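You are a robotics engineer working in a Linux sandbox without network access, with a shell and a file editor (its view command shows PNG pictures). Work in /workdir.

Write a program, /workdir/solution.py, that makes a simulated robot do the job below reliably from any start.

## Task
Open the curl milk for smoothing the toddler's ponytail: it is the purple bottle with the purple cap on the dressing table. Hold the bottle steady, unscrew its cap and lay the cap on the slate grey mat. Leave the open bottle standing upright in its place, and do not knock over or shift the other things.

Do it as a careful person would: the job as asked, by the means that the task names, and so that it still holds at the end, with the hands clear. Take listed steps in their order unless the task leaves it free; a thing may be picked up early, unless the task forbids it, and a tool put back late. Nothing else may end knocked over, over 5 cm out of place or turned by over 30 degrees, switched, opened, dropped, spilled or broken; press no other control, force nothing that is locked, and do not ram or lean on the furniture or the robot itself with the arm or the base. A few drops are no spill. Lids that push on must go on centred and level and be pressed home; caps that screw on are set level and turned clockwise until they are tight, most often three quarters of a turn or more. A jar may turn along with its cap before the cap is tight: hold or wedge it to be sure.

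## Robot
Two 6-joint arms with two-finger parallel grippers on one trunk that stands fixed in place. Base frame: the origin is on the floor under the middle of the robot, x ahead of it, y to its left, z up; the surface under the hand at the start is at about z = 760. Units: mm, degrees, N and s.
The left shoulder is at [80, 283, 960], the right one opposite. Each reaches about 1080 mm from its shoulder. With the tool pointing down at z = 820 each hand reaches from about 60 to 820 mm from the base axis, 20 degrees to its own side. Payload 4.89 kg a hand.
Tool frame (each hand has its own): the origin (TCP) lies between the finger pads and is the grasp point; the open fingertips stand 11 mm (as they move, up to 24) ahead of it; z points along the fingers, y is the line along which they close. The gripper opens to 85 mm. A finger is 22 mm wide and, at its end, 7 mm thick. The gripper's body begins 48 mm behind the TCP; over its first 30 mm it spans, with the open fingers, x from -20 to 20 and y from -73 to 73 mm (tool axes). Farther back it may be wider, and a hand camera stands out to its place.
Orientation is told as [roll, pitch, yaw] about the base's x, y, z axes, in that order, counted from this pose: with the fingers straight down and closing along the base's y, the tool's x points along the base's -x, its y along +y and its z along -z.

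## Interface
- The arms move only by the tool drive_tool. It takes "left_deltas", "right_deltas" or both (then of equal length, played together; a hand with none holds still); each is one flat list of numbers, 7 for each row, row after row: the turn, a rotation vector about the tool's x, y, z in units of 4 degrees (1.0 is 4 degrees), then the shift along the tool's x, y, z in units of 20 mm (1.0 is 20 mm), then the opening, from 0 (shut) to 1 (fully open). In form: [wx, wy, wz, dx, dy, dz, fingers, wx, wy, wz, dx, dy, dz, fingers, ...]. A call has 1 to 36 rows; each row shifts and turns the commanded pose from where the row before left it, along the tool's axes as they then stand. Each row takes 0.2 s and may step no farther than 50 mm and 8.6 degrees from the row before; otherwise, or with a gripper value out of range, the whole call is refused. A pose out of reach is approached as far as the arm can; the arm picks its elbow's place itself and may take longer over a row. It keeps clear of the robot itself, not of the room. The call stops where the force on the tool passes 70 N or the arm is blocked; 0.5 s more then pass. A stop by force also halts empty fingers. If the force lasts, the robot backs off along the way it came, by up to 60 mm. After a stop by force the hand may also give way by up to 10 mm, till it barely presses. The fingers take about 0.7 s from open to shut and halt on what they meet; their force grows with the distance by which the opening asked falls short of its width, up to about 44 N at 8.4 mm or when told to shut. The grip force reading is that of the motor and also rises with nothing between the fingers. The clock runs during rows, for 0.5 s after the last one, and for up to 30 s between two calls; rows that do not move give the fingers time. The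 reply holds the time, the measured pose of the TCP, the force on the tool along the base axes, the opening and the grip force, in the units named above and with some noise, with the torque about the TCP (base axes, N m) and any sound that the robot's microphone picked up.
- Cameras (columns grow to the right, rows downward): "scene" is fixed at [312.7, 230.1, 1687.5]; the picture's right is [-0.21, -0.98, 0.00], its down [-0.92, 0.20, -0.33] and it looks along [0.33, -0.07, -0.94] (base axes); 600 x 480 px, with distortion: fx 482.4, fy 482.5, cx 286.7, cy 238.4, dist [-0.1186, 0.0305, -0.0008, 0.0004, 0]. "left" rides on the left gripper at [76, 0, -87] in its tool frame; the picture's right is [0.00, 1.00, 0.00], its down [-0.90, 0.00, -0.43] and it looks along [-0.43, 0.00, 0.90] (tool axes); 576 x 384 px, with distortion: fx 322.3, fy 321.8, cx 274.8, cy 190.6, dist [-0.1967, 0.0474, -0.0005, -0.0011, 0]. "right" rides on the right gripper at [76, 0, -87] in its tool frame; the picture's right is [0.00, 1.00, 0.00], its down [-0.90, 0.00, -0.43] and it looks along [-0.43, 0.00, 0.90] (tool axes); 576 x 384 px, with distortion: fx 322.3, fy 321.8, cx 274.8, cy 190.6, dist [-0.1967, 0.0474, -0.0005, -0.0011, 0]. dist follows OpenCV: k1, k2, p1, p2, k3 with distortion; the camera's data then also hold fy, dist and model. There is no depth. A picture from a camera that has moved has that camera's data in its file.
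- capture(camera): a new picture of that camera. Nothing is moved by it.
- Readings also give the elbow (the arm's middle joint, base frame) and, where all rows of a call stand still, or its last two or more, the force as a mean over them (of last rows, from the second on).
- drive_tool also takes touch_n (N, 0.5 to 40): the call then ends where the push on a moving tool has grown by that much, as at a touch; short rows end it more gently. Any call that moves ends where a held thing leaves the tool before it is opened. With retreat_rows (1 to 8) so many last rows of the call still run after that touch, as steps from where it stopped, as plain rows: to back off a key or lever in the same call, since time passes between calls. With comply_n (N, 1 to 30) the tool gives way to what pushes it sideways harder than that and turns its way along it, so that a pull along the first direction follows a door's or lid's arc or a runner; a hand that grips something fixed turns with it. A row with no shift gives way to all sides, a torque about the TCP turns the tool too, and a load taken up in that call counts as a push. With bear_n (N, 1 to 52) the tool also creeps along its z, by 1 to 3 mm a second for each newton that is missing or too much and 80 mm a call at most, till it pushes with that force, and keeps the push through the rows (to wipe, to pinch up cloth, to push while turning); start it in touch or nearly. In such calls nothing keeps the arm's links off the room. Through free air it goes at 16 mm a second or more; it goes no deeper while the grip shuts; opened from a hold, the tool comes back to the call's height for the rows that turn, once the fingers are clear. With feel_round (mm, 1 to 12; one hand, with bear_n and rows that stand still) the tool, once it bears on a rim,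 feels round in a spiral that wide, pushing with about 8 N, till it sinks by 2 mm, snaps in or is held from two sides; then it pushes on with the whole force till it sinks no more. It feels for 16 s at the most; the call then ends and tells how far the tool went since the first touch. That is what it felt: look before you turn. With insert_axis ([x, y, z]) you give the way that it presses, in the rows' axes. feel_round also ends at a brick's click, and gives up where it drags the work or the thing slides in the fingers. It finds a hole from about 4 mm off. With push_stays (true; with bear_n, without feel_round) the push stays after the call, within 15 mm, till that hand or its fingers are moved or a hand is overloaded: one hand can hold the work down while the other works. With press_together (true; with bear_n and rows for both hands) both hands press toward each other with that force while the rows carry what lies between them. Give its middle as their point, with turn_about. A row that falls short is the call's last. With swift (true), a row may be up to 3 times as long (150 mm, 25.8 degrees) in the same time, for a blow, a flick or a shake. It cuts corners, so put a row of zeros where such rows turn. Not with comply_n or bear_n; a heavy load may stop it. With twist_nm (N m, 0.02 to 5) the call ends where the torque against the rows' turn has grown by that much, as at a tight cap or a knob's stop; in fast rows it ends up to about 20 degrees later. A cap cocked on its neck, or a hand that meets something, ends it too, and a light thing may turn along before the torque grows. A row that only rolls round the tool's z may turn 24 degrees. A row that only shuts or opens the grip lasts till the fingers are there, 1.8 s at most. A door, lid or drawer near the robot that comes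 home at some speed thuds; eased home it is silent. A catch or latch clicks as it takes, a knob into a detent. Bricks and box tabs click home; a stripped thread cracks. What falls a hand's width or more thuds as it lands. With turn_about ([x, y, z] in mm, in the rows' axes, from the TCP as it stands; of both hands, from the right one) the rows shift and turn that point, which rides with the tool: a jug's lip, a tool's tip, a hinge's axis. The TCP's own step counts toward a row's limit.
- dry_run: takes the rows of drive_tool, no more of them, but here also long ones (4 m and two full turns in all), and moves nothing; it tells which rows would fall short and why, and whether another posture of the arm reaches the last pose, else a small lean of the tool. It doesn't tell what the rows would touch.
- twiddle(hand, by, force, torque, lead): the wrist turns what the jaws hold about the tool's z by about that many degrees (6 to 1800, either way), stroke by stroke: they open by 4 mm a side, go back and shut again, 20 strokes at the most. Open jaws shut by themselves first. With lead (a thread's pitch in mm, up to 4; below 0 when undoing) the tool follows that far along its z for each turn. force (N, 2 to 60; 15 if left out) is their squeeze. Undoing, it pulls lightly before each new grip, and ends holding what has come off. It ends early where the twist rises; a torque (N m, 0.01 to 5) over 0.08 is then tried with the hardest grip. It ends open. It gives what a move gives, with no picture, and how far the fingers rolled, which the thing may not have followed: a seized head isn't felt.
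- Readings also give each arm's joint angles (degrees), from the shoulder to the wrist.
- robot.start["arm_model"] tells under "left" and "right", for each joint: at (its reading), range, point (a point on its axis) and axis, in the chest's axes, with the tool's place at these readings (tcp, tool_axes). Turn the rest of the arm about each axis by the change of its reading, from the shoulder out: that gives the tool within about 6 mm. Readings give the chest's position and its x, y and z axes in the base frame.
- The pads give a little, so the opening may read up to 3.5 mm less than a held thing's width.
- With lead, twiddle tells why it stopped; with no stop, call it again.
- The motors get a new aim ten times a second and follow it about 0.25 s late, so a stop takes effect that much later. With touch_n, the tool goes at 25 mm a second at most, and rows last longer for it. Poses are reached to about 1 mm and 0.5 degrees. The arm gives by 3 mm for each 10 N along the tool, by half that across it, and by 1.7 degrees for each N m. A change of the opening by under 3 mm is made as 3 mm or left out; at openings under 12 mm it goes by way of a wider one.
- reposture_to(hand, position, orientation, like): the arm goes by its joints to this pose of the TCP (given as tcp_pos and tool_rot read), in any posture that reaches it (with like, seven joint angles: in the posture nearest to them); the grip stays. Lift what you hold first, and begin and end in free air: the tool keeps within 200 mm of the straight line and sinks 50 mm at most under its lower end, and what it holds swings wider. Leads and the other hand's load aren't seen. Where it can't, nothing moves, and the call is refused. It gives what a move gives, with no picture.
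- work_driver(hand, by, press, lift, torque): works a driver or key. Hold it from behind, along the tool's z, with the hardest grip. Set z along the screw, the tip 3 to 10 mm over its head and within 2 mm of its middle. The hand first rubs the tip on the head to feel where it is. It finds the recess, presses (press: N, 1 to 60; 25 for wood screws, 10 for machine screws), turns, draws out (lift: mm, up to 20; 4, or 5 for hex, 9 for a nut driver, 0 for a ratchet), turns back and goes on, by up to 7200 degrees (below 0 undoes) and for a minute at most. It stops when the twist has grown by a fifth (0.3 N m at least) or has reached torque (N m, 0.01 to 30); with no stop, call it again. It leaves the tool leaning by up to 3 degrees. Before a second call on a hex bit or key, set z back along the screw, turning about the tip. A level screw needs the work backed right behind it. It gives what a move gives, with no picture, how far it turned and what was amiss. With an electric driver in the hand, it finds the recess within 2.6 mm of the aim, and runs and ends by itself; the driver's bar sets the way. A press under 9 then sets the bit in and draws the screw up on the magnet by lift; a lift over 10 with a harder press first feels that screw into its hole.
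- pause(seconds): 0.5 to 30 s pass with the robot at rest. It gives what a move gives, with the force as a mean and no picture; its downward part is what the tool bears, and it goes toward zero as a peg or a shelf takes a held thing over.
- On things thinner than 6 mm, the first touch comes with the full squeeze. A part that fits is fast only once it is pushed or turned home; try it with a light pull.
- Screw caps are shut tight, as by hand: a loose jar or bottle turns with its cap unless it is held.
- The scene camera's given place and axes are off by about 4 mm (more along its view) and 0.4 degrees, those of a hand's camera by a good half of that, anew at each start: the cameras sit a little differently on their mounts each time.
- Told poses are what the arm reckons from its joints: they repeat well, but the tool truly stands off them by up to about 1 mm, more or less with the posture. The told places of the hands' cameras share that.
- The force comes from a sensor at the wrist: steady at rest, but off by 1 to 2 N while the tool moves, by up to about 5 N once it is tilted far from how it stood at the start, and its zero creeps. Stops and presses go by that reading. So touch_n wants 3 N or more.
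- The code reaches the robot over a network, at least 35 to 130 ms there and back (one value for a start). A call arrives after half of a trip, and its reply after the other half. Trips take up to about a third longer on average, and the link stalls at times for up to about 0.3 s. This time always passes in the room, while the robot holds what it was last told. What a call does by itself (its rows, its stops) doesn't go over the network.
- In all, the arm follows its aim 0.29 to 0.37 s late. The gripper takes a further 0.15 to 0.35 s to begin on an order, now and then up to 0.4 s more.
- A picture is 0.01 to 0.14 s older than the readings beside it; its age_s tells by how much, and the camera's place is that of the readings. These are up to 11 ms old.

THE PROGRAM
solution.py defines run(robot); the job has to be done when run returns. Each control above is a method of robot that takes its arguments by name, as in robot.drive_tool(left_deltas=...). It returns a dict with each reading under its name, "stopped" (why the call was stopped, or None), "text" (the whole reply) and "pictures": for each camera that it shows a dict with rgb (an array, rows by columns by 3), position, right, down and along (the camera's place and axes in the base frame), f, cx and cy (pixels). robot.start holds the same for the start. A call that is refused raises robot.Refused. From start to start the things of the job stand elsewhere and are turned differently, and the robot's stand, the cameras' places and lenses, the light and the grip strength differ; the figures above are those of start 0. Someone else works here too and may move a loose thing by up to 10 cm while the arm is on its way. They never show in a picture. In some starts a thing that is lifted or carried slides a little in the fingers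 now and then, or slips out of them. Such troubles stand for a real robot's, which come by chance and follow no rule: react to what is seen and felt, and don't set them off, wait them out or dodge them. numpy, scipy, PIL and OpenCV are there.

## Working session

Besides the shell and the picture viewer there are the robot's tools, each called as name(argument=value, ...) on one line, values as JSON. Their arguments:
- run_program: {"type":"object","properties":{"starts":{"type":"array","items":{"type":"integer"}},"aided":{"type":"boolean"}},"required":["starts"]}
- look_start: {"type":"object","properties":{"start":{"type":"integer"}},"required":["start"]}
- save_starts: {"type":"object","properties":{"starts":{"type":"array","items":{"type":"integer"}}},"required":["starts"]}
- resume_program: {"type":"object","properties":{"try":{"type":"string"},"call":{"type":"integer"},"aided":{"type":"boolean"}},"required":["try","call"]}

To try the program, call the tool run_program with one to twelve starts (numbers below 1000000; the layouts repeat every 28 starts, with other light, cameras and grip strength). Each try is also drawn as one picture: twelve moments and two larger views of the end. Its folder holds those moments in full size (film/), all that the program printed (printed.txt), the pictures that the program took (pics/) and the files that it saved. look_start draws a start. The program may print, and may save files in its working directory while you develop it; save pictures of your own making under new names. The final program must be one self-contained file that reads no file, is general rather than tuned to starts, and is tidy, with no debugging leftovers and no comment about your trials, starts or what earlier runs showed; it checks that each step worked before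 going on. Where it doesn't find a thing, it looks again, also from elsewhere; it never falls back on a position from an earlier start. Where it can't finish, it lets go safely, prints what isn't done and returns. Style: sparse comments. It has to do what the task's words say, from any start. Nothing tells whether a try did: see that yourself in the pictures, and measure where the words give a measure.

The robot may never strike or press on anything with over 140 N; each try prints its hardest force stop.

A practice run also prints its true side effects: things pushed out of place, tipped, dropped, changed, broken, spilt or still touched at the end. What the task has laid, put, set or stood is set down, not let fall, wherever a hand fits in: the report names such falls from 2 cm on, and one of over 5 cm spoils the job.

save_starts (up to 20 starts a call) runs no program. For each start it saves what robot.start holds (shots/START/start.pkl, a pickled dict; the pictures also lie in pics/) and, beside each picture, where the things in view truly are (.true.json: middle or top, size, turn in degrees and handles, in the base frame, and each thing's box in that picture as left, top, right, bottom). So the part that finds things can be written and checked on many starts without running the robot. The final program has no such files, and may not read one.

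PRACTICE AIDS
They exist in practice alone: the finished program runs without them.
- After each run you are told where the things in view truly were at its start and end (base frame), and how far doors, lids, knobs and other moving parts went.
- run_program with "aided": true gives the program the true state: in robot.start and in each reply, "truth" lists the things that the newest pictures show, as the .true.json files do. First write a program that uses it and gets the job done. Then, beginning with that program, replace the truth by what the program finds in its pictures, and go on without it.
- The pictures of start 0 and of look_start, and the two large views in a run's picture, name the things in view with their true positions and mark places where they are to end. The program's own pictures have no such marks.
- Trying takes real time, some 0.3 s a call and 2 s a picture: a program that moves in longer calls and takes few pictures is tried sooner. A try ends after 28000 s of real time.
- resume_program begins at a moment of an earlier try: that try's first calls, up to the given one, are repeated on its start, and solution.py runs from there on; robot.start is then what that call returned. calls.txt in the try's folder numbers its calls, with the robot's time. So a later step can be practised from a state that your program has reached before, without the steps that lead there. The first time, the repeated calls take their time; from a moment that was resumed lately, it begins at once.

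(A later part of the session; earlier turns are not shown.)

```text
truly, at the start (base frame, mm): purple curl milk bottle middle [699.0, -239.0, 849.0], turned 22.0 degrees; slate grey heat mat top [544.0, 106.0, 765.0], turned -45.0 degrees; hair dryer switch middle [523.0, 8.0, 957.0], slid to -0.0 (shut 0.0, open 24.0); purple bottle cap middle [699.0, -239.0, 931.0], turned 22.0 degrees; dark red hair dryer middle [514.0, -1.0, 932.0], turned 55.0 degrees; black bottle cap middle [737.0, 11.0, 917.0], turned -80.0 degrees; brown bottle cap middle [742.0, -70.0, 953.0], turned -15.0 degrees; black hair slide middle [570.0, 120.0, 767.0], turned 50.0 degrees; silver bangle middle [610.0, 127.0, 767.0], turned -45.0 degrees; slate grey heat mat middle [583.0, 135.0, 762.0], turned -45.0 degrees; rose hair slide middle [611.0, 83.0, 767.0], turned 3.0 degrees; dark olive lotion bottle middle [737.0, 11.0, 844.0], turned -80.0 degrees; spiral dryer stand middle [487.0, -37.0, 839.0], turned -45.0 degrees; black bottle cap middle [819.0, -4.0, 889.0], turned 105.0 degrees; white bottle cap middle [884.0, 106.0, 913.0], turned -45.0 degrees; pine green shampoo bottle middle [742.0, -70.0, 861.0], turned -15.0 degrees
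truly, at the end (base frame, mm): purple curl milk bottle middle [698.0, -240.0, 849.0], turned 22.0 degrees; slate grey heat mat top [544.0, 106.0, 765.0], turned -45.0 degrees; dark red hair dryer middle [514.0, -1.0, 932.0], turned 55.0 degrees; hair dryer switch middle [523.0, 8.0, 957.0], slid to -0.0 (shut 0.0, open 24.0); purple bottle cap middle [498.0, 139.0, 775.0], turned -112.0 degrees
truly, parts that move: hair dryer switch slides from 0 (shut) to 24 (open) mm: -0 at the start, -0 to -0 on the way, -0 at the end; spray can button slides from 0 (shut) to 3 (open) mm: -0 at the start, -0 to -0 on the way, -0 at the end; left little drawer slides from 0 (shut) to 52 (open) mm: 0 at the start, 0 to 0 on the way, 0 at the end
  0.4 -0.1] [ 0.1 -0.3  0.3] F [-0.8  1.2 -1. ] Tz 0.09 w 46.4 0.1  
  138.9 unscrew.grip l 4 [ 699.1 -234.8  950.4] err [-1.7 -0.   0.2] [ 0.1 -0.2  0.4] F [ 0.6  0.8 -0.4] Tz 0.07 w 31.2 32.6  
  143.1 unscrew l 16 [ 690.4 -240.9  951.6] err [0.3 0.3 0.6] [-0.1  0.3  0.3] F [2.4 3.3 0.1] Tz -0.05 w 31.2 32.9  
  146.7 unscrew.feel l 14 [ 689.3 -241.6  964. ] err [-0.8 -0.4 -1. ] [ 0.  -0.2  0.3] F [ 2.3  1.7 -1.3] Tz -0.02 w 31.2 32.5  
  148.9 unscrew.go l 7 [ 689.2 -241.3 1005.2] err [-0.9 -0.1 -0.8] [ 0.1 -0.3  0.4] F [ 0.4 -0.1 -0.3] Tz -0.04 w 31.2 32.6  
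* plan_lay 20 gap 32 (array([500, 135]), 300, -24)
  156.6 lay_cap.travel l 32 [ 498.2  143.8 1109. ] err [ 2.7  1.  -1. ] [ 0.  -0.4  0.5] F [-0.2 -0.8 -0.4] Tz 0.04 w 31.2 33.2  
  158.6 lay_cap.go l 5 [ 498.2  143.5 1109.8] err [ 2.7  0.7 -0.2] [ 0.3 -0.3  0.6] F [-1.   0.9 -0.3] Tz 0.03 w 31.2 32.8  
  163.6 lay_cap.go l 21 [496.5 141.9 822.5] err [ 1.  -0.9 -0.2] [ 0.3 -0.5  0.6] F [-0.7  0.5 -0.1] Tz 0.03 w 31.2 32.8  
  169.3 lay_cap.set_down.feel l 26 [496.2 143.2 791.7] err [0.7 0.4 7. ] [ 0.2 -0.4  0.6] F [-0.1  0.1  0.5] Tz 0.01 w 31.2 33.2 stopped in row 25 (left hand): the force on the tool changed by as much as was asked; the commanded pose now lies on the row's line, as far along as the tool got 
  171.3 lay_cap.set_down.grip l 4 [496.2 143.2 791.7] err [0. 0. 0.] [0. 0. 0.] F [-0.8  0.  -0.3] Tz 0.05 w 46.0 0.2  
  173.2 lay_cap.set_down.go l 5 [495.4 142.3 823.1] err [-0.1 -0.5  0.4] [ 0.  -0.2 -0.4] F [-1.1 -0.1 -1.1] Tz 0.06 w 46.0 0.0  
  177.4 lay_cap l 17 [ 495.5  142.5 1110.6] err [ 0.  -0.3  0.6] [-0.1  0.  -0.2] F [-0.1 -0.7 -0.6] Tz 0.01 w 46.0 0.1  
* fit_outline ('loose_cap_outline', 1, array([500, 135]), array([502. , 134.7]), 0.75)
  179.6 release_bottle.grip r 4 [ 698.6 -244.3  858.9] err [-0.8 -1.7  0.6] [-0.2  0.1 -0. ] F [-0.2  0.  -2.3] Tz -0.07 w 56.0 0.0  
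  181.6 release_bottle.grip r 4 [ 698.6 -244.3  858.9] err [-0.8 -1.7  0.6] [-0.2  0.1 -0. ] F [-0.2 -0.6 -2.6] Tz -0.08 w 78.1 0.1  
  184.2 release_bottle.go r 9 [ 702.6 -294.1  891.8] err [-1.2 -1.4  0.9] [-0.2  0.1 -0. ] F [-1.3 -0.1 -2.2] Tz -0.21 w 78.1 0.1  
* fit_outline ('body_outline', 1, array([ 699. , -237.6]), array([ 698.3, -236.6]), 0.69)
  188.1 withdraw.travel l 14 [ 379.1  356.2 1150.4] err [-0.8 -0.8  0.4] [-0.3 -0.  -0.3] F [ 0.  -0.4 -0.4] Tz 0.02 w 46.0 0.0  
  194.5 withdraw.travel r 28 [ 378.5 -359.8 1150.4] err [-1.4 -2.8  0.4] [-0.   0.2 -0.1] F [ 1.1  0.6 -0.4] Tz -0.01 w 78.1 0.0

start 106: the program ran to its end; ended at 201 s after 104 calls; force stops 0; side effects: none; picture: runs/006_start106/film.png
truly, at the start (base frame, mm): purple curl milk bottle middle [623.0, -181.0, 849.0], turned -88.0 degrees; slate grey heat mat top [474.0, 106.0, 765.0], turned -45.0 degrees; black bottle cap middle [667.0, 11.0, 917.0], turned -80.0 degrees; hair dryer switch middle [453.0, 8.0, 957.0], slid to -0.0 (shut 0.0, open 24.0); brown bottle cap middle [671.0, -70.0, 953.0], turned -15.0 degrees; white bottle cap middle [813.0, 106.0, 913.0], turned -45.0 degrees; purple bottle cap middle [623.0, -181.0, 931.0], turned -88.0 degrees; dark red hair dryer middle [443.0, -1.0, 932.0], turned 55.0 degrees; black bottle cap middle [748.0, -4.0, 889.0], turned 105.0 degrees; dark olive lotion bottle middle [667.0, 11.0, 844.0], turned -80.0 degrees; black bottle cap middle [793.0, -22.0, 909.0], turned -115.0 degrees; silver bangle middle [539.0, 127.0, 767.0], turned -45.0 degrees; spray can button middle [752.0, -87.0, 908.0], slid to -0.0 (shut 0.0, open 3.0); yellow rinse bottle middle [813.0, 106.0, 839.0], turned -45.0 degrees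; rose hair slide middle [540.0, 83.0, 767.0], turned 3.0 degrees; pine green shampoo bottle middle [671.0, -70.0, 861.0], turned -15.0 degrees
truly, at the end (base frame, mm): purple curl milk bottle middle [625.0, -178.0, 849.0], turned -88.0 degrees; slate grey heat mat top [474.0, 106.0, 765.0], turned -45.0 degrees; dark red hair dryer middle [443.0, -1.0, 932.0], turned 55.0 degrees; hair dryer switch middle [453.0, 8.0, 957.0], slid to -0.0 (shut 0.0, open 24.0); purple bottle cap middle [422.0, 123.0, 775.0], turned -78.0 degrees
truly, parts that move: hair dryer switch slides from 0 (shut) to 24 (open) mm: -0 at the start, -0 to -0 on the way, -0 at the end; spray can button slides from 0 (shut) to 3 (open) mm: -0 at the start, -0 to -0 on the way, -0 at the end; left little drawer slides from 0 (shut) to 52 (open) mm: 0 at the start, 0 to 0 on the way, 0 at the end
.02 w 31.4 35.0  
  153.2 unscrew.feel l 14 [ 620.4 -177.9  963.8] err [-0.9  0.1 -0.7] [-0.3 -0.6  0.3] F [ 0.   0.3 -0.3] Tz 0.01 w 31.4 35.0  
  155.3 unscrew.go l 7 [ 620.9 -178.1 1005.4] err [-0.4 -0.1 -0.1] [-0.3 -0.6  0.3] F [ 0.3  0.4 -0.6] Tz 0.0 w 31.4 35.0  
* plan_lay 21 gap 35 (array([425, 120]), 315, -8)
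  161.8 lay_cap.travel l 28 [ 424.1  120.9 1115.3] err [ 1.3 -1.3  5.3] [-0.5 -0.5  0.2] F [-0.2  0.3  0. ] Tz 0.01 w 31.4 34.9  
  163.2 lay_cap.go l 3 [ 424.5  121.4 1115.8] err [ 1.7 -0.8  5.8] [-0.8 -0.4  0.2] F [ 0.2  0.5 -0.1] Tz 0.01 w 31.4 35.1  
  168.1 lay_cap.go l 21 [421.  124.  826.1] err [-1.8  1.8  4.6] [-0.4 -0.6  0.2] F [0.3 0.5 0.1] Tz 0.02 w 31.4 34.2  
  174.1 lay_cap.set_down.feel l 26 [420.9 124.  791.2] err [-1.9  1.8  7.7] [-0.4 -0.6  0.2] F [0.1 0.7 0.1] Tz 0.02 w 31.4 34.6 stopped in row 26 (left hand): the force on the tool changed by as much as was asked; the commanded pose now lies on the row's line, as far along as the tool got 
  176.0 lay_cap.set_down.grip l 4 [421.  124.  791.2] err [0.1 0.  0. ] [0. 0. 0.] F [0.2 0.4 0. ] Tz 0.02 w 46.2 0.1  
  177.6 lay_cap.set_down.go l 5 [422.8 122.4 820.7] err [-0.   0.2 -0.8] [-0.3 -0.1 -0.3] F [ 0.4  0.3 -0.5] Tz -0.01 w 46.2 0.0  
  181.3 lay_cap l 15 [ 422.1  122.2 1110. ] err [-0.7  0.   0. ] [-0.4  0.1 -0.3] F [-0.1  0.1  0.2] Tz 0.0 w 46.2 0.1  
* fit_outline ('loose_cap_outline', 1, array([425, 120]), array([422.3, 118.7]), 0.78)
  183.3 release_bottle.grip r 4 [ 623.  -184.6  859. ] err [-3.3  2.1  0.7] [-0.   1.5 -0.4] F [-2.7  0.4  1.3] Tz -0.3 w 55.9 0.0  
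  185.1 release_bottle.grip r 4 [ 623.  -184.6  859. ] err [-3.3  2.1  0.7] [-0.   1.5 -0.4] F [-2.9  0.5  1.3] Tz -0.32 w 78.1 0.0  
  187.6 release_bottle.go r 9 [ 617.7 -234.8  891.6] err [-4.2  2.   0.7] [-0.   1.5 -0.4] F [-2.5  0.9  1.4] Tz -0.31 w 78.1 0.0  
* fit_outline ('body_outline', 1, array([ 626.7, -181.7]), array([ 629.4, -174.7]), 0.67)
  191.2 withdraw.travel l 14 [ 378.6  355.9 1149.6] err [-1.4 -1.2 -0.4] [ 0.1  0.  -0.2] F [-0.3  0.3 -0.4] Tz 0.0 w 46.2 0.1  
  197.3 withdraw.travel r 27 [ 370.4 -357.  1145. ] err [-9.6 -0.1 -5. ] [-0.   1.6 -0.5] F [0.  0.2 0.2] Tz -0.03 w 78.1 0.0  
Setback: an arm fell short of its aim.
  199.2 give_up.withdraw.travel l 6 [ 378.6  355.9 1149.6] err [-1.4 -1.2 -0.4] [ 0.1  0.  -0.2] F [-0.2  0.3 -0.1] Tz 0.01 w 46.2 0.0  
  201.0 give_up.withdraw.travel r 6 [ 380.3 -356.7 1149.1] err [ 0.3  0.2 -0.9] [0. 0. 0.] F [-0.3  0.3  0.3] Tz -0.03 w 78.1 0.0

start 107: the program ran to its end; ended at 201 s after 102 calls; force stops 0; side effects: none; picture: runs/006_start107/film.png
truly, at the start (base frame, mm): purple curl milk bottle middle [571.0, -171.0, 849.0], turned -14.0 degrees; slate grey heat mat top [474.0, 106.0, 765.0], turned -45.0 degrees; purple bottle cap middle [571.0, -171.0, 931.0], turned -14.0 degrees; hair dryer switch middle [453.0, 8.0, 957.0], slid to -0.0 (shut 0.0, open 24.0); brown bottle cap middle [671.0, -70.0, 953.0], turned -15.0 degrees; pink silk peony middle [870.0, -219.0, 937.0], turned -18.0 degrees; black bottle cap middle [667.0, 11.0, 917.0], turned -80.0 degrees; spray can button middle [752.0, -87.0, 908.0], slid to -0.0 (shut 0.0, open 3.0); dark red hair dryer middle [443.0, -1.0, 932.0], turned 55.0 degrees; pine green shampoo bottle middle [671.0, -70.0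, 861.0], turned -15.0 degrees; brown jar lid middle [828.0, -147.0, 897.0], turned -15.0 degrees; white cream jar middle [828.0, -147.0, 884.0], turned -15.0 degrees; pink tail comb middle [584.0, -130.0, 762.0], turned 2.0 degrees; grey balm cap middle [709.0, -61.0, 839.0], turned -15.0 degrees; yellow jar lid middle [554.0, -64.0, 791.0], turned -15.0 degrees; pale blue dry shampoo can middle [752.0, -87.0, 829.0], turned -33.0 degrees
truly, at the end (base frame, mm): purple curl milk bottle middle [572.0, -170.0, 849.0], turned -14.0 degrees; slate grey heat mat top [474.0, 106.0, 765.0], turned -45.0 degrees; dark red hair dryer middle [443.0, -1.0, 932.0], turned 55.0 degrees; hair dryer switch middle [453.0, 8.0, 957.0], slid to -0.0 (shut 0.0, open 24.0); purple bottle cap middle [424.0, 124.0, 775.0], turned -21.0 degrees
truly, parts that move: hair dryer switch slides from 0 (shut) to 24 (open) mm: -0 at the start, -0 to -0 on the way, -0 at the end; spray can button slides from 0 (shut) to 3 (open) mm: -0 at the start, -0 to -0 on the way, -0 at the end
  0.1] [-0.4 -0.1  0.3] F [ 0.6 -1.1  0.6] Tz -0.06 w 46.4 0.1  
  147.9 unscrew.grip l 4 [ 573.1 -166.   950.7] err [-2.   0.9  0.1] [-0.4 -0.1  0.3] F [ 0.8 -0.7  1. ] Tz -0.06 w 31.2 31.2  
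  151.8 unscrew l 16 [ 565.8 -166.8  951.2] err [-0.8  1.5 -0.1] [-0.4 -0.1  0.1] F [ 0.7 -0.7  1.2] Tz 0.0 w 31.2 31.1  
  155.4 unscrew.feel l 14 [ 565.7 -166.7  965.8] err [-0.9  1.6  0.5] [-0.5 -0.2  0.2] F [ 1.5 -0.3  0.9] Tz -0.03 w 31.2 30.3  
  157.5 unscrew.go l 7 [ 565.7 -167.6 1006.5] err [-0.9  0.7  0.2] [-0.5 -0.2  0.2] F [ 1.2 -0.4  0.3] Tz -0.03 w 31.2 30.3  
* plan_lay 22 gap 34 (array([425, 120]), 315, -16)
  164.0 lay_cap.travel l 27 [ 420.8  123.9 1113.2] err [ 0.1 -0.4  3.2] [-0.5  0.1 -0.1] F [ 0.7 -0.9  0.3] Tz -0.03 w 31.2 31.1  
  165.6 lay_cap.go l 4 [ 421.2  124.1 1113.1] err [ 0.5 -0.2  3.1] [-0.7 -0.1  0.3] F [ 1.7 -0.4  0.1] Tz -0.04 w 31.2 31.2  
  170.6 lay_cap.go l 21 [419.6 127.5 826.1] err [-1.1  3.2  3.8] [-0.8 -0.2  0.3] F [ 0.6 -0.2  1.1] Tz 0.0 w 31.2 30.4  
  176.4 lay_cap.set_down.feel l 26 [419.8 127.4 791.3] err [-0.9  3.1  7. ] [-0.8 -0.2  0.3] F [ 1.2 -0.4  1.3] Tz 0.0 w 31.2 30.9 stopped in row 26 (left hand): the force on the tool changed by as much as was asked; the commanded pose now lies on the row's line, as far along as the tool got 
  178.3 lay_cap.set_down.grip l 4 [419.8 127.4 791.3] err [0. 0. 0.] [0. 0. 0.] F [1.3 0.  1.5] Tz -0.02 w 46.0 0.0  
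  180.0 lay_cap.set_down.go l 5 [420.2 125.  822.4] err [-0.5  0.7  0.1] [ 0.3 -0.1 -0.3] F [ 1.  -0.5  0.6] Tz -0.04 w 46.4 0.2  
  184.0 lay_cap l 16 [ 419.9  125.5 1109.9] err [-0.8  1.2 -0.1] [ 0.4  0.1 -0.3] F [ 0.8 -1.1  0. ] Tz -0.02 w 46.0 0.1  
* fit_outline ('loose_cap_outline', 1, array([425, 120]), array([424.7, 121.3]), 0.75)
  185.8 release_bottle.grip r 4 [ 571.7 -172.3  858.7] err [-1.8  1.   0.4] [-0.3  0.7 -0.2] F [-0.8  0.5  0.6] Tz -0.03 w 56.3 0.0  
  187.9 release_bottle.grip r 4 [ 571.7 -172.3  858.7] err [-1.8  1.   0.4] [-0.3  0.7 -0.2] F [-0.7  0.7  1. ] Tz -0.02 w 78.3 0.1  
  190.5 release_bottle.go r 9 [ 580.  -222.2  891.2] err [-2.2  0.6  0.3] [-0.2  0.7 -0.2] F [-0.8  1.1  0.3] Tz -0.03 w 78.3 0.1  
* fit_outline ('body_outline', 1, array([ 572.6, -168.3]), array([ 573.9, -168.2]), 0.73)
  193.9 withdraw.travel l 13 [ 378.7  358.3 1148.7] err [-1.3  1.3 -1.3] [ 0.1  0.1 -0.3] F [ 0.6 -2.   0.6] Tz -0.03 w 46.0 0.0  
  200.5 withdraw.travel r 29 [ 375.4 -357.2 1147.4] err [-4.6 -0.2 -2.6] [-0.1  0.8 -0.2] F [0.1 0.8 0.4] Tz 0.0 w 78.3 0.0

start 108: the program ran to its end; ended at 477 s after 322 calls; force stops 0; side effects: none; picture: runs/006_start108/film.png
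truly, at the start (base frame, mm): purple curl milk bottle middle [606.0, -220.0, 849.0], turned -38.0 degrees; slate grey heat mat top [509.0, 71.0, 765.0], turned -45.0 degrees; hair dryer switch middle [488.0, -27.0, 957.0], slid to -0.0 (shut 0.0, open 24.0); dark red hair dryer middle [478.0, -36.0, 932.0], turned 55.0 degrees; black bottle cap middle [702.0, -24.0, 917.0], turned -80.0 degrees; purple bottle cap middle [606.0, -220.0, 931.0], turned -38.0 degrees; brown bottle cap middle [707.0, -105.0, 953.0], turned -15.0 degrees; black bottle cap middle [783.0, -39.0, 889.0], turned 105.0 degrees; dark olive lotion bottle middle [702.0, -24.0, 844.0], turned -80.0 degrees; black hair slide middle [535.0, 85.0, 767.0], turned 50.0 degrees; white bottle cap middle [848.0, 71.0, 913.0], turned -45.0 degrees; silver bangle middle [575.0, 92.0, 767.0], turned -45.0 degrees; rose hair slide middle [576.0, 48.0, 767.0], turned 3.0 degrees; slate grey heat mat middle [548.0, 100.0, 762.0], turned -45.0 degrees; pine green shampoo bottle middle [707.0, -105.0, 861.0], turned -15.0 degrees; black bottle cap middle [829.0, -58.0, 909.0], turned -115.0 degrees
truly, at the end (base frame, mm): purple curl milk bottle middle [606.0, -220.0, 849.0], turned -38.0 degrees; slate grey heat mat top [509.0, 71.0, 765.0], turned -45.0 degrees; purple bottle cap middle [606.0, -220.0, 931.0], turned -38.0 degrees; dark red hair dryer middle [478.0, -36.0, 932.0], turned 55.0 degrees; hair dryer switch middle [488.0, -27.0, 957.0], slid to -0.0 (shut 0.0, open 24.0)
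truly, parts that move: hair dryer switch slides from 0 (shut) to 24 (open) mm: -0 at the start, -0 to -0 on the way, -0 at the end; tablet power button slides from 0 (shut) to 1 (open) mm: -0 at the start, -0 to -0 on the way, -0 at the end; spray can button slides from 0 (shut) to 3 (open) mm: -0 at the start, -0 to -0 on the way, -0 at the end
  2.5  0.2] [-0.1 -0.1  0.1] F [-0.1 -0.7 -0.5] Tz 0.01 w 85.3 0.0  
  420.8 survey l 4 [ 619.6  312.3 1150.1] err [-0.4  2.3  0.1] [-0.1 -0.1  0.1] F [ 0.   0.  -0.5] Tz 0.01 w 85.3 0.0  
  422.6 survey l 4 [ 619.5  207.  1150.4] err [-0.5  2.   0.4] [ 0.1 -0.   0.1] F [ 0.1  0.1 -0.3] Tz 0.01 w 85.3 0.1  
  424.3 survey l 4 [ 620.1  102.2 1150.8] err [0.1 2.2 0.8] [ 0.1 -0.   0.1] F [ 0.4  0.3 -0.5] Tz 0.0 w 85.3 0.1  
  426.0 survey l 4 [ 709.9  102.3 1150.3] err [-0.1  2.3  0.3] [0.1 0.  0. ] F [-0.2 -0.1 -0.5] Tz 0.01 w 85.3 0.2  
  427.7 survey l 4 [ 709.5  207.2 1150.7] err [-0.5  2.2  0.7] [ 0.1 -0.   0.1] F [ 0.3 -0.1 -0.5] Tz 0.01 w 85.3 0.1  
  429.4 survey l 4 [ 709.9  312.7 1150.5] err [-0.1  2.7  0.5] [-0.   0.   0.2] F [-0.6 -0.1 -0.5] Tz 0.0 w 85.3 0.0  
  432.7 survey l 10 [ 380.1  358.9 1150.3] err [0.4 2.  0.3] [-0.2  0.   0. ] F [ 0.2 -0.1 -0.5] Tz 0.0 w 85.3 0.0  
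* find_mat (17, array([512.4, 135. ]))
* fit_outline ('bottle_outline', 12, array([ 600, -235]), array([ 600.4, -222.1]), 0.54)
* point_cloud 219999
* point_cloud 241668
* plan_hold -inf gap -inf None
* plan_hold 37 gap 55 (array([ 600.4, -222.1]), 115, 33, 95)
* plan_unscrew 9 gap 24 (array([ 600.4, -222.1]), 300, 0)
* plan_lay 17 gap 35 (array([455,  90]), 315, 0)
* plan_unscrew 7 gap 21 (array([ 600.4, -222.1]), 80, 8)
* plan_lay 10 gap 22 (array([455,  90]), 195, 8)
* plan_unscrew 11 gap 25 (array([ 600.4, -222.1]), 300, -8)
* plan_lay 22 gap 35 (array([455,  90]), 315, -8)
* plan_unscrew 8 gap 22 (array([ 600.4, -222.1]), 80, 16)
* plan_lay 16 gap 29 (array([455,  90]), 90, 16)
* plan_unscrew 13 gap 27 (array([ 600.4, -222.1]), 300, -16)
* plan_lay 22 gap 34 (array([455,  90]), 315, -16)
* plan_unscrew 8 gap 22 (array([ 600.4, -222.1]), 80, 24)
* plan_lay 20 gap 32 (array([455,  90]), 180, 24)
* plan_unscrew 13 gap 28 (array([ 600.4, -222.1]), 300, -24)
* plan_lay 21 gap 32 (array([455,  90]), 315, -24)
  468.6 hold_bottle.travel r 26 [ 624.  -270.8 1022.1] err [0.2 1.5 1.2] [ 0.  -0.  -0.1] F [ 1.1  0.2 -0.8] Tz 0.09 w 85.3 0.1  
* fit_outline ('bottle_outline', 1, array([ 600.4, -222.1]), array([ 610.4, -228.8]), 0.55)
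Setback: the bottle does not stand where it was seen.
  470.7 give_up.withdraw.travel l 6 [ 379.7  359.1 1150.4] err [0.  2.2 0.4] [-0.2  0.   0. ] F [ 0.2 -0.3 -0.9] Tz -0.01 w 85.3 0.0  
  476.6 give_up.withdraw.travel r 26 [ 379.8 -356.2 1151.3] err [0.1 0.9 1.3] [ 0.1 -0.1 -0.2] F [0.1 0.5 0.7] Tz -0.05 w 85.3 0.1  
Not done: the bottle is not open.

start 109: the program ran to its end; ended at 198 s after 102 calls; force stops 0; side effects: none; picture: runs/006_start109/film.png
truly, at the start (base frame, mm): purple curl milk bottle middle [700.0, -164.0, 849.0], turned -65.0 degrees; slate grey heat mat top [474.0, 106.0, 765.0], turned -45.0 degrees; purple bottle cap middle [700.0, -164.0, 931.0], turned -65.0 degrees; black bottle cap middle [667.0, 11.0, 917.0], turned -80.0 degrees; white bottle cap middle [813.0, 106.0, 913.0], turned -45.0 degrees; hair dryer switch middle [453.0, 8.0, 957.0], slid to -0.0 (shut 0.0, open 24.0); brown bottle cap middle [671.0, -70.0, 953.0], turned -15.0 degrees; hair dryer plug middle [749.0, 326.0, 808.0], turned -45.0 degrees; black bottle cap middle [748.0, -4.0, 889.0], turned 105.0 degrees; dark olive lotion bottle middle [667.0, 11.0, 844.0], turned -80.0 degrees; yellow rinse bottle middle [813.0, 106.0, 839.0], turned -45.0 degrees; black bottle cap middle [793.0, -22.0, 909.0], turned -115.0 degrees; pink silk peony middle [870.0, -219.0, 937.0], turned -18.0 degrees; silver bangle middle [539.0, 127.0, 767.0], turned -45.0 degrees; dark red hair dryer middle [443.0, -1.0, 932.0], turned 55.0 degrees; slate grey heat mat middle [513.0, 135.0, 762.0], turned -45.0 degrees
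truly, at the end (base frame, mm): purple curl milk bottle middle [701.0, -164.0, 849.0], turned -65.0 degrees; slate grey heat mat top [474.0, 106.0, 765.0], turned -45.0 degrees; dark red hair dryer middle [443.0, -1.0, 932.0], turned 55.0 degrees; hair dryer switch middle [453.0, 8.0, 957.0], slid to -0.0 (shut 0.0, open 24.0); purple bottle cap middle [424.0, 137.0, 775.0], turned -86.0 degrees
truly, parts that move: hair dryer switch slides from 0 (shut) to 24 (open) mm: -0 at the start, -0 to -0 on the way, -0 at the end; spray can button slides from 0 (shut) to 3 (open) mm: -0 at the start, -0 to -0 on the way, -0 at the end; left little drawer slides from 0 (shut) to 52 (open) mm: 0 at the start, 0 to 0 on the way, 0 at the end
 949.5] err [-1.6  0.  -0.2] [ 0.1 -0.4  0.3] F [-0.3  1.   0.5] Tz 0.0 w 46.0 0.2  
  145.8 unscrew.grip l 4 [ 700.9 -162.2  949.9] err [-1.3 -0.2  0.2] [ 0.1 -0.3  0.3] F [ 1.8 -0.3  1.1] Tz -0.01 w 31.5 30.5  
  149.7 unscrew l 16 [ 697.6 -164.   950.3] err [-1.1 -0.2 -0.2] [-0.  -0.1  0.2] F [2.6 1.3 0.8] Tz -0.02 w 31.5 30.5  
  153.2 unscrew.feel l 14 [ 696.9 -163.5  963.8] err [-1.8  0.3 -0.7] [ 0.  -0.2  0.2] F [0.5 1.  0.2] Tz -0.04 w 31.5 31.1  
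  155.4 unscrew.go l 7 [ 697.  -163.4 1005.9] err [-1.7  0.4  0.4] [-0.1 -0.2  0.2] F [ 0.6 -0.6  0.8] Tz -0.02 w 31.5 30.9  
* plan_lay 21 gap 35 (array([425, 135]), 315, -8)
  162.5 lay_cap.travel l 30 [ 423.7  139.4 1110.2] err [0.9 2.2 0.2] [ 0.1 -0.6  0.2] F [-0.2  0.5 -0.2] Tz -0.01 w 31.5 31.1  
  163.9 lay_cap.go l 3 [ 423.6  139.4 1110.8] err [0.8 2.2 0.8] [-0.  -0.3  0.3] F [-0.3  1.   0.3] Tz -0.03 w 31.5 30.8  
  168.8 lay_cap.go l 21 [421.8 138.8 821.2] err [-1.   1.6 -0.3] [-0.1 -0.4  0.3] F [-0.2  0.5  0.4] Tz -0.01 w 31.5 30.3  
  174.3 lay_cap.set_down.feel l 26 [422.7 138.4 790.3] err [-0.1  1.2  6.8] [-0.1 -0.4  0.3] F [0.4 0.9 1.2] Tz -0.02 w 31.5 30.9 stopped in row 25 (left hand): the force on the tool changed by as much as was asked; the commanded pose now lies on the row's line, as far along as the tool got 
  176.3 lay_cap.set_down.grip l 4 [422.7 138.3 790.4] err [ 0.  -0.1  0.1] [0. 0. 0.] F [0.1 0.8 0.6] Tz -0.01 w 46.4 0.0  
  178.0 lay_cap.set_down.go l 5 [422.3 138.2 821.4] err [-0.5  1.  -0.1] [0.4 0.1 0.3] F [0.  0.3 0.5] Tz -0.02 w 46.4 0.1  
  181.7 lay_cap l 15 [ 421.3  139.  1110.2] err [-1.5  1.8  0.2] [0.2 0.1 0. ] F [-0.3  0.4  0.1] Tz -0.02 w 46.4 0.2  
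* fit_outline ('loose_cap_outline', 1, array([425, 135]), array([425.7, 137.3]), 0.75)
  183.6 release_bottle.grip r 4 [ 698.7 -168.4  858.8] err [ 0.2 -0.5  0.5] [-0.   0.2 -0.2] F [-0.5 -0.1  1.5] Tz -0.08 w 56.8 0.1  
  185.7 release_bottle.grip r 4 [ 698.7 -168.4  858.8] err [ 0.2 -0.5  0.5] [-0.   0.2 -0.2] F [-0.5  0.   1.7] Tz -0.08 w 78.8 0.0  
  188.2 release_bottle.go r 9 [ 677.  -214.6  891.1] err [-0.2 -1.1  0.2] [-0.   0.2 -0.2] F [0.  0.1 1.5] Tz -0.04 w 78.8 0.1  
* fit_outline ('body_outline', 1, array([ 700.6, -163.3]), array([ 702. , -163.2]), 0.69)
  191.6 withdraw.travel l 13 [ 378.4  358.6 1149.1] err [-1.5  1.5 -0.9] [0.2 0.2 0.1] F [0.3 0.8 0.5] Tz -0.03 w 46.4 0.1  
  197.6 withdraw.travel r 25 [ 379.9 -358.9 1150.1] err [ 0.  -2.   0.1] [ 0.2  0.2 -0.2] F [0.8 0.4 1.2] Tz -0.01 w 78.8 0.1

start 110: the program ran to its end; ended at 201 s after 102 calls; force stops 0; side effects: none; picture: runs/006_start110/film.png
truly, at the start (base frame, mm): purple curl milk bottle middle [629.0, -221.0, 849.0], turned -64.0 degrees; slate grey heat mat top [474.0, 106.0, 765.0], turned -45.0 degrees; hair dryer switch middle [453.0, 8.0, 957.0], slid to -0.0 (shut 0.0, open 24.0); dark red hair dryer middle [443.0, -1.0, 932.0], turned 55.0 degrees; purple bottle cap middle [629.0, -221.0, 931.0], turned -64.0 degrees; black bottle cap middle [667.0, 11.0, 917.0], turned -80.0 degrees; brown bottle cap middle [671.0, -70.0, 953.0], turned -15.0 degrees; pink silk peony middle [870.0, -219.0, 937.0], turned -18.0 degrees; tablet power button middle [768.0, -614.0, 951.0], slid to -0.0 (shut 0.0, open 1.0); spiral dryer stand middle [416.0, -37.0, 839.0], turned -45.0 degrees; dark olive lotion bottle middle [667.0, 11.0, 844.0], turned -80.0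 degrees; pine green shampoo bottle middle [671.0, -70.0, 861.0], turned -15.0 degrees; black bottle cap middle [748.0, -4.0, 889.0], turned 105.0 degrees; yellow jar lid middle [554.0, -64.0, 791.0], turned -15.0 degrees; black hair slide middle [499.0, 120.0, 767.0], turned 50.0 degrees; rose hair slide middle [540.0, 83.0, 767.0], turned 3.0 degrees
truly, at the end (base frame, mm): purple curl milk bottle middle [630.0, -220.0, 849.0], turned -65.0 degrees; slate grey heat mat top [474.0, 106.0, 765.0], turned -45.0 degrees; dark red hair dryer middle [443.0, -1.0, 932.0], turned 55.0 degrees; hair dryer switch middle [453.0, 8.0, 957.0], slid to -0.0 (shut 0.0, open 24.0); purple bottle cap middle [428.0, 121.0, 775.0], turned -63.0 degrees; brown bottle cap middle [671.0, -70.0, 953.0], turned -15.0 degrees
truly, parts that move: hair dryer switch slides from 0 (shut) to 24 (open) mm: -0 at the start, -0 to -0 on the way, -0 at the end; tablet power button slides from 0 (shut) to 1 (open) mm: -0 at the start, -0 to -0 on the way, -0 at the end; spray can button slides from 0 (shut) to 3 (open) mm: -0 at the start, -0 to -0 on the way, -0 at the end; left little drawer slides from 0 (shut) to 52 (open) mm: 0 at the start, 0 to 0 on the way, 0 at the end
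.5] err [ 1.1  1.2 -0.1] [-0.2  0.8 -0. ] F [0.1 0.  0.9] Tz 0.0 w 46.4 0.0  
  148.6 unscrew.grip l 4 [ 635.4 -212.2  950.7] err [1.1 1.2 0.1] [-0.2  0.8 -0. ] F [ 0.1 -0.4  1.2] Tz -0.01 w 31.2 40.5  
  152.5 unscrew l 16 [ 626.1 -212.3  951.1] err [ 0.4  1.2 -0.2] [-0.1  0.3 -0.1] F [-3.4 -0.4  0.4] Tz -0.02 w 31.2 40.9  
  156.0 unscrew.feel l 14 [ 627.7 -212.3  965.1] err [ 2.   1.2 -0.2] [-0.3  0.4  0.1] F [ 1.  -0.1 -0.4] Tz -0.04 w 31.2 40.8  
  158.1 unscrew.go l 7 [ 627.  -212.3 1006.2] err [ 1.3  1.2 -0.1] [-0.2  0.3  0.1] F [ 0.7 -0.3  0.1] Tz -0.02 w 31.2 40.4  
* plan_lay 22 gap 34 (array([425, 120]), 315, -16)
  165.2 lay_cap.travel l 30 [ 420.7  124.2 1110.2] err [ 0.  -0.1  0.2] [-0.3  0.4  0.1] F [ 0.7 -0.2  0.4] Tz 0.02 w 31.2 41.0  
  166.8 lay_cap.go l 4 [ 420.2  124.1 1109.8] err [-0.5 -0.2 -0.2] [-0.5  0.6 -0.1] F [ 1.2 -0.2 -0.1] Tz -0.02 w 31.2 40.7  
  171.8 lay_cap.go l 21 [422.4 126.3 822.2] err [ 1.7  2.  -0.1] [-0.5  0.6 -0.1] F [ 1.3 -0.3  0.2] Tz -0.02 w 31.2 41.1  
  177.2 lay_cap.set_down.feel l 26 [422.4 126.4 790.9] err [1.7 2.1 6.6] [-0.5  0.6 -0.1] F [ 1.2 -0.1  0.7] Tz -0.02 w 31.2 41.2 stopped in row 24 (left hand): the force on the tool changed by as much as was asked; the commanded pose now lies on the row's line, as far along as the tool got 
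  179.1 lay_cap.set_down.grip l 4 [422.4 126.4 790.9] err [0. 0. 0.] [0. 0. 0.] F [1.  0.3 0.2] Tz -0.02 w 46.4 0.0  
  180.8 lay_cap.set_down.go l 5 [420.7 124.2 822.3] err [ 0.  -0.1 -0. ] [ 0.   0.1 -0.1] F [ 1.2 -0.2 -0.4] Tz -0.04 w 46.4 0.1  
  184.7 lay_cap l 16 [ 421.9  125.  1109.7] err [ 1.2  0.7 -0.3] [ 0.3 -0.   0.1] F [0.  0.1 0.4] Tz 0.01 w 46.4 0.1  
* fit_outline ('loose_cap_outline', 1, array([425, 120]), array([426.3, 122.3]), 0.78)
  186.7 release_bottle.grip r 4 [ 631.9 -229.5  858.9] err [3.1 1.2 0.6] [ 0.2 -0.4  0.1] F [-1.   2.2 -1. ] Tz -0.13 w 56.4 0.0  
  188.6 release_bottle.grip r 4 [ 631.9 -229.5  858.9] err [3.1 1.2 0.6] [ 0.2 -0.4  0.1] F [-1.   2.4 -0.7] Tz -0.13 w 78.5 0.0  
  191.1 release_bottle.go r 9 [ 636.4 -279.5  891.8] err [3.2 1.3 0.9] [ 0.2 -0.4  0.1] F [-0.9  3.2 -0.8] Tz -0.12 w 78.5 0.0  
* fit_outline ('body_outline', 1, array([ 628.4, -225.7]), array([ 629.1, -222.8]), 0.77)
  194.6 withdraw.travel l 13 [ 380.3  357.3 1148.9] err [ 0.4  0.5 -1.1] [-0.1  0.   0.1] F [ 0.4 -0.5  0.3] Tz 0.01 w 46.4 0.0  
  200.9 withdraw.travel r 28 [ 384.7 -353.8 1153.3] err [4.8 3.4 3.3] [ 0.1 -0.4 -0. ] F [-0.7 -0.3  0.6] Tz -0.01 w 78.5 0.1

start 111: the program did not end by itself; ended at 39 s after 48 calls; force stops 0; side effects: none; picture: runs/006_start111/film.png
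truly, at the start (base frame, mm): purple curl milk bottle middle [580.0, -201.0, 849.0], turned 119.0 degrees; slate grey heat mat top [474.0, 106.0, 765.0], turned -45.0 degrees; hair dryer switch middle [453.0, 8.0, 957.0], slid to -0.0 (shut 0.0, open 24.0); black bottle cap middle [667.0, 11.0, 917.0], turned -80.0 degrees; dark red hair dryer middle [443.0, -1.0, 932.0], turned 55.0 degrees; brown bottle cap middle [671.0, -70.0, 953.0], turned -15.0 degrees; purple bottle cap middle [580.0, -201.0, 931.0], turned 119.0 degrees; grey tablet middle [729.0, -650.0, 856.0], turned 6.0 degrees; black bottle cap middle [748.0, -4.0, 889.0], turned 105.0 degrees; white bottle cap middle [813.0, 106.0, 913.0], turned -45.0 degrees; dark olive lotion bottle middle [667.0, 11.0, 844.0], turned -80.0 degrees; silver bangle middle [539.0, 127.0, 767.0], turned -45.0 degrees; black bottle cap middle [793.0, -22.0, 909.0], turned -115.0 degrees; rose hair slide middle [540.0, 83.0, 767.0], turned 3.0 degrees; black hair slide middle [499.0, 120.0, 767.0], turned 50.0 degrees; pine green shampoo bottle middle [671.0, -70.0, 861.0], turned -15.0 degrees
truly, at the end (base frame, mm): purple curl milk bottle middle [580.0, -201.0, 849.0], turned 119.0 degrees; slate grey heat mat top [474.0, 106.0, 765.0], turned -45.0 degrees; purple bottle cap middle [580.0, -201.0, 931.0], turned 119.0 degrees; dark red hair dryer middle [443.0, -1.0, 932.0], turned 55.0 degrees; hair dryer switch middle [453.0, 8.0, 957.0], slid to -0.0 (shut 0.0, open 24.0)
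truly, parts that move: hair dryer switch slides from 0 (shut) to 24 (open) mm: -0 at the start, -0 to -0 on the way, -0 at the end; high chair tray slides from 0 (shut) to 70 (open) mm: 0 at the start, 0 to 0 on the way, 0 at the end; spray can button slides from 0 (shut) to 3 (open) mm: -0 at the start, -0 to -0 on the way, -0 at the end
  3.6 withdraw.travel l 14 [ 380.2  356.9 1150.7] err [0.4 0.2 0.7] [0. 0. 0.] F [-0.3 -1.   0.1] Tz 0.01 w 85.0 0.1  
  7.1 withdraw.travel r 14 [ 378.9 -357.5 1149.6] err [-0.9 -0.2 -0.4] [0. 0. 0.] F [ 0.4 -0.5 -0.1] Tz 0.0 w 85.0 0.0  
  9.7 survey l 9 [ 379.5   99.8 1150.9] err [-0.5 -0.2  0.9] [-0.1 -0.  -0.1] F [-0.1  0.6 -0.4] Tz 0.0 w 85.0 0.1  
  11.5 survey l 4 [ 380.   204.9 1150.6] err [ 0.  -0.1  0.6] [0.1 0.  0. ] F [-0.5 -0.6 -0.6] Tz -0.02 w 85.0 0.0  
  13.3 survey l 4 [ 380.1  309.8 1150.6] err [ 0.1 -0.2  0.6] [-0.1  0.   0.1] F [-0.3  0.1 -1.4] Tz -0.03 w 85.0 0.1  
  15.1 survey l 4 [ 469.8  309.8 1150.3] err [-0.2 -0.2  0.3] [-0.2 -0.1  0.1] F [-0.5  1.2 -1.4] Tz -0.03 w 85.0 0.0  
  16.9 survey l 4 [ 469.6  204.8 1150.6] err [-0.4 -0.2  0.6] [ 0.1 -0.   0.1] F [-1.   0.8 -0.9] Tz -0.03 w 85.0 0.1  
  18.8 survey l 4 [ 469.   100.3 1151. ] err [-1.   0.3  1. ] [0. 0. 0.] F [-0.7  0.3 -0.4] Tz 0.01 w 85.0 0.0  
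  20.6 survey l 4 [ 559.6  100.1 1150.6] err [-0.4  0.1  0.6] [0. 0. 0.] F [-0.7  0.1  0.1] Tz 0.0 w 85.0 0.0  
  22.4 survey l 4 [ 559.2  204.8 1150.5] err [-0.8 -0.2  0.5] [0.2 0.  0. ] F [-0.8 -0.2 -0.6] Tz 0.0 w 85.0 0.1  
  24.2 survey l 4 [ 559.5  310.2 1151.1] err [-0.5  0.2  1.1] [0.1 0.1 0.1] F [ 0.   0.7 -0.8] Tz -0.01 w 85.0 0.1  
  26.0 survey l 4 [ 649.6  309.8 1150.9] err [-0.4 -0.2  0.9] [0.  0.1 0.1] F [-0.5  0.5 -0.8] Tz -0.03 w 85.0 0.1  
  27.8 survey l 4 [ 650.   204.4 1150.7] err [ 0.  -0.6  0.7] [-0.2 -0.1  0.1] F [-1.   1.5 -0.6] Tz -0.03 w 85.0 0.1  
  29.6 survey l 4 [ 649.3   99.7 1150.5] err [-0.7 -0.3  0.5] [0.  0.1 0. ] F [-0.5  0.8  0.8] Tz 0.0 w 85.0 0.1  
  31.4 survey l 4 [ 739.5   99.7 1150.6] err [-0.5 -0.3  0.6] [0. 0. 0.] F [-0.7  0.9 -0.7] Tz 0.0 w 85.0 0.0  
  33.2 survey l 4 [ 739.5  204.9 1150.5] err [-0.5 -0.1  0.5] [ 0.   0.1 -0. ] F [ 0.   0.7 -0.5] Tz -0.01 w 85.0 0.2  
  35.0 survey l 4 [ 739.9  309.7 1150.7] err [-0.1 -0.3  0.7] [0.1 0.1 0.1] F [-0.7  0.8 -0.8] Tz -0.04 w 85.0 0.0  
  38.6 survey l 11 [ 380.5  356.4 1150.5] err [ 0.7 -0.3  0.5] [ 0.  -0.   0.2] F [-0.6  0.9  0.3] Tz -0.02 w 85.0 0.0  
* find_mat (24, array([492.5, 175.6]))
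* fit_outline ('bottle_outline', 12, array([ 575, -185]), array([ 576.7, -197.9]), 0.55)
* point_cloud 243199
* point_cloud 235845
```

```bash
cd /workdir; sed -n 330,354p main.py; ls -la runs/006_start111; tail -5 runs/006_start111/calls.txt | cut -c1-200; tail -5 runs/006_start111/printed.txt; free -m; nproc; for s in 102 104 108; do echo == $s; grep -E "fit_outline|Setback" runs/006_start$s/printed.txt; done
```

```text
    return points[(confirmed >= 3) & (confirmed > seen_through)]


class Room:
    """Distance to whatever stands up from the table. What lies beyond the ground seen counts as a wall."""

    CELL = 5

    def __init__(self, points, shoulders, without, radius):
        grid = floor_grid(self.CELL)
        self.origin = at_height(grid[0, 0], TABLE)
        cells = np.round((points - self.origin) / self.CELL).astype(int)
        inside = ((cells[:, :2] >= 0) & (cells[:, :2] < grid.shape[:2])).all(1)
        standing = (points[:, 2] > TABLE + 18) & (np.linalg.norm(points[:, :2] - without, axis=1) > radius)
        count = np.zeros(grid.shape[:2] + (95,), np.float32)
        np.add.at(count, tuple(cells[inside & standing].T), 1)
        solid = (count > 0) & (27 * ndimage.uniform_filter(count, 3) > 12)
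        solid = np.logical_or.accumulate(solid[..., ::-1], 2)[..., ::-1]

        known = np.vstack([points[:, :2]] + [shoulder[:2] + 480 * RING for shoulder in shoulders])
        hull = cv2.convexHull(np.round((known - self.origin[:2]) / self.CELL).astype(np.int32)[:, ::-1].copy())
        solid[cv2.fillConvexPoly(np.zeros(grid.shape[:2], np.uint8), hull, 1) == 0] = True
        self.field = self.CELL * ndimage.distance_transform_edt(~solid).astype(np.float32)

    def distance(self, points):
total 4096
drwxr-xr-x  4 agent agent    4096 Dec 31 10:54 .
drwxr-xr-x 19 agent agent    4096 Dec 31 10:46 ..
-rw-r--r--  1 agent agent     904 Jan  1  1970 calls.txt
-rw-r--r--  1 agent agent 1459322 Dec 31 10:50 cloud1.npy
-rw-r--r--  1 agent agent 1415198 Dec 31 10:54 cloud2.npy
drwxr-xr-x  2 agent agent    4096 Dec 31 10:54 film
-rw-r--r--  1 agent agent 1247071 Jan  1  1970 film.png
drwxr-xr-x  2 agent agent    4096 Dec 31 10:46 pics
-rw-r--r--  1 agent agent    2283 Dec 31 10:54 printed.txt
-rw-r--r--  1 agent agent   38557 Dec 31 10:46 solution.py
44 33.4 s capture
45 35.0 s drive_tool
46 35.1 s capture
47 35.2 s capture
48 38.6 s drive_tool
  38.6 survey l 11 [ 380.5  356.4 1150.5] err [ 0.7 -0.3  0.5] [ 0.  -0.   0.2] F [-0.6  0.9  0.3] Tz -0.02 w 85.0 0.0  
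* find_mat (24, array([492.5, 175.6]))
* fit_outline ('bottle_outline', 12, array([ 575, -185]), array([ 576.7, -197.9]), 0.55)
* point_cloud 243199
* point_cloud 235845
               total        used        free      shared  buff/cache   available
Mem:            3984         341        3625          13         238        3643
Swap:              0           0           0
2
== 102
* fit_outline ('bottle_outline', 13, array([735,  95]), array([727.,  86.]), 0.55)
* fit_outline ('bottle_outline', 1, array([727.,  86.]), array([725.3,  90. ]), 0.63)
* fit_outline ('bottle_outline', 1, array([727.,  86.]), array([739.9,  76.4]), 0.37)
Setback: the bottle does not stand where it was seen.
* fit_outline ('bottle_outline', 12, array([730,  90]), array([727. ,  85.7]), 0.55)
* fit_outline ('bottle_outline', 1, array([727. ,  85.7]), array([726. ,  90.3]), 0.69)
* fit_outline ('bottle_outline', 1, array([727. ,  85.7]), array([728.,  88.]), 0.47)
* fit_outline ('bottle_outline', 1, array([727. ,  85.7]), array([730.9,  85.4]), 0.51)
* fit_outline ('bottle_outline', 1, array([730.9,  85.4]), array([727.2,  88.1]), 0.54)
* fit_outline ('bottle_outline', 1, array([730.9,  85.4]), array([729.2,  86.8]), 0.66)
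* fit_outline ('cap_outline', 1, array([730.9,  85.4]), array([729.6,  87.7]), 0.8)
* fit_outline ('loose_cap_outline', 1, array([425, 120]), array([429.7, 127.3]), 0.78)
* fit_outline ('body_outline', 1, array([730.9,  85.4]), array([730.5,  89.8]), 0.58)
== 104
* fit_outline ('bottle_outline', 13, array([690, 120]), array([700., 112.]), 0.45)
* fit_outline ('bottle_outline', 1, array([700., 112.]), array([704.3, 115.7]), 0.31)
* fit_outline ('bottle_outline', 1, array([700., 112.]), array([705. ,  99.1]), 0.35)
Setback: the bottle does not stand where it was seen.
* fit_outline ('bottle_outline', 13, array([690, 120]), array([700. , 111.7]), 0.45)
* fit_outline ('bottle_outline', 1, array([700. , 111.7]), array([704.3, 108.1]), 0.3)
Setback: the bottle does not stand where it was seen.
* fit_outline ('bottle_outline', 15, array([695, 120]), array([699.7, 111.4]), 0.48)
* fit_outline ('bottle_outline', 1, array([699.7, 111.4]), array([705. , 104.7]), 0.35)
* fit_outline ('bottle_outline', 1, array([699.7, 111.4]), array([708.4,  98.5]), 0.37)
Setback: the bottle does not stand where it was seen.
* fit_outline ('bottle_outline', 13, array([690, 120]), array([700.3, 112. ]), 0.45)
* fit_outline ('bottle_outline', 1, array([700.3, 112. ]), array([704., 111.]), 0.31)
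* fit_outline ('bottle_outline', 1, array([700.3, 112. ]), array([707.6,  99.1]), 0.41)
Setback: the bottle does not stand where it was seen.
* fit_outline ('bottle_outline', 13, array([690, 120]), array([700.3, 111.7]), 0.45)
* fit_outline ('bottle_outline', 1, array([700.3, 111.7]), array([704. , 111.3]), 0.31)
* fit_outline ('bottle_outline', 1, array([700.3, 111.7]), array([708.6,  98.8]), 0.41)
Setback: the bottle does not stand where it was seen.
* fit_outline ('bottle_outline', 14, array([685, 115]), array([697.9, 111.3]), 0.41)
* fit_outline ('bottle_outline', 1, array([697.9, 111.3]), array([703.9, 110.3]), 0.31)
* fit_outline ('bottle_outline', 1, array([697.9, 111.3]), array([708.2,  98.4]), 0.43)
Setback: the bottle does not stand where it was seen.
== 108
* fit_outline ('bottle_outline', 8, array([ 605, -230]), array([ 601. , -220.7]), 0.65)
* fit_outline ('bottle_outline', 1, array([ 601. , -220.7]), array([ 610. , -227.4]), 0.55)
* fit_outline ('bottle_outline', 1, array([ 601. , -220.7]), array([ 604. , -214.7]), 0.37)
* fit_outline ('bottle_outline', 1, array([ 601. , -220.7]), array([ 604.3, -215.3]), 0.64)
* fit_outline ('bottle_outline', 1, array([ 604.3, -215.3]), array([ 606.6, -221.6]), 0.61)
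* fit_outline ('bottle_outline', 1, array([ 604.3, -215.3]), array([ 607.6, -223.2]), 0.65)
Setback: the bottle does not stand where it was seen.
* fit_outline ('bottle_outline', 11, array([ 610, -225]), array([ 600.7, -220.7]), 0.63)
* fit_outline ('bottle_outline', 1, array([ 600.7, -220.7]), array([ 611. , -227.7]), 0.58)
Setback: the bottle does not stand where it was seen.
* fit_outline ('bottle_outline', 11, array([ 590, -210]), array([ 600.7, -220.7]), 0.6)
* fit_outline ('bottle_outline', 1, array([ 600.7, -220.7]), array([ 611. , -228.7]), 0.54)
Setback: the bottle does not stand where it was seen.
* fit_outline ('bottle_outline', 8, array([ 605, -230]), array([ 600.7, -220.6]), 0.64)
* fit_outline ('bottle_outline', 1, array([ 600.7, -220.6]), array([ 609.7, -226.9]), 0.54)
* fit_outline ('bottle_outline', 1, array([ 600.7, -220.6]), array([ 604. , -214.9]), 0.37)
* fit_outline ('bottle_outline', 1, array([ 600.7, -220.6]), array([ 603.7, -214.6]), 0.64)
* fit_outline ('bottle_outline', 1, array([ 603.7, -214.6]), array([ 607. , -221.2]), 0.54)
* fit_outline ('bottle_outline', 1, array([ 603.7, -214.6]), array([ 607.7, -223.6]), 0.66)
Setback: the bottle does not stand where it was seen.
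* fit_outline ('bottle_outline', 10, array([ 590, -210]), array([ 600.7, -220.4]), 0.6)
* fit_outline ('bottle_outline', 1, array([ 600.7, -220.4]), array([ 610.3, -228.7]), 0.56)
Setback: the bottle does not stand where it was seen.
* fit_outline ('bottle_outline', 12, array([ 600, -235]), array([ 600.4, -222.1]), 0.54)
* fit_outline ('bottle_outline', 1, array([ 600.4, -222.1]), array([ 610.4, -228.8]), 0.55)
Setback: the bottle does not stand where it was seen.
```

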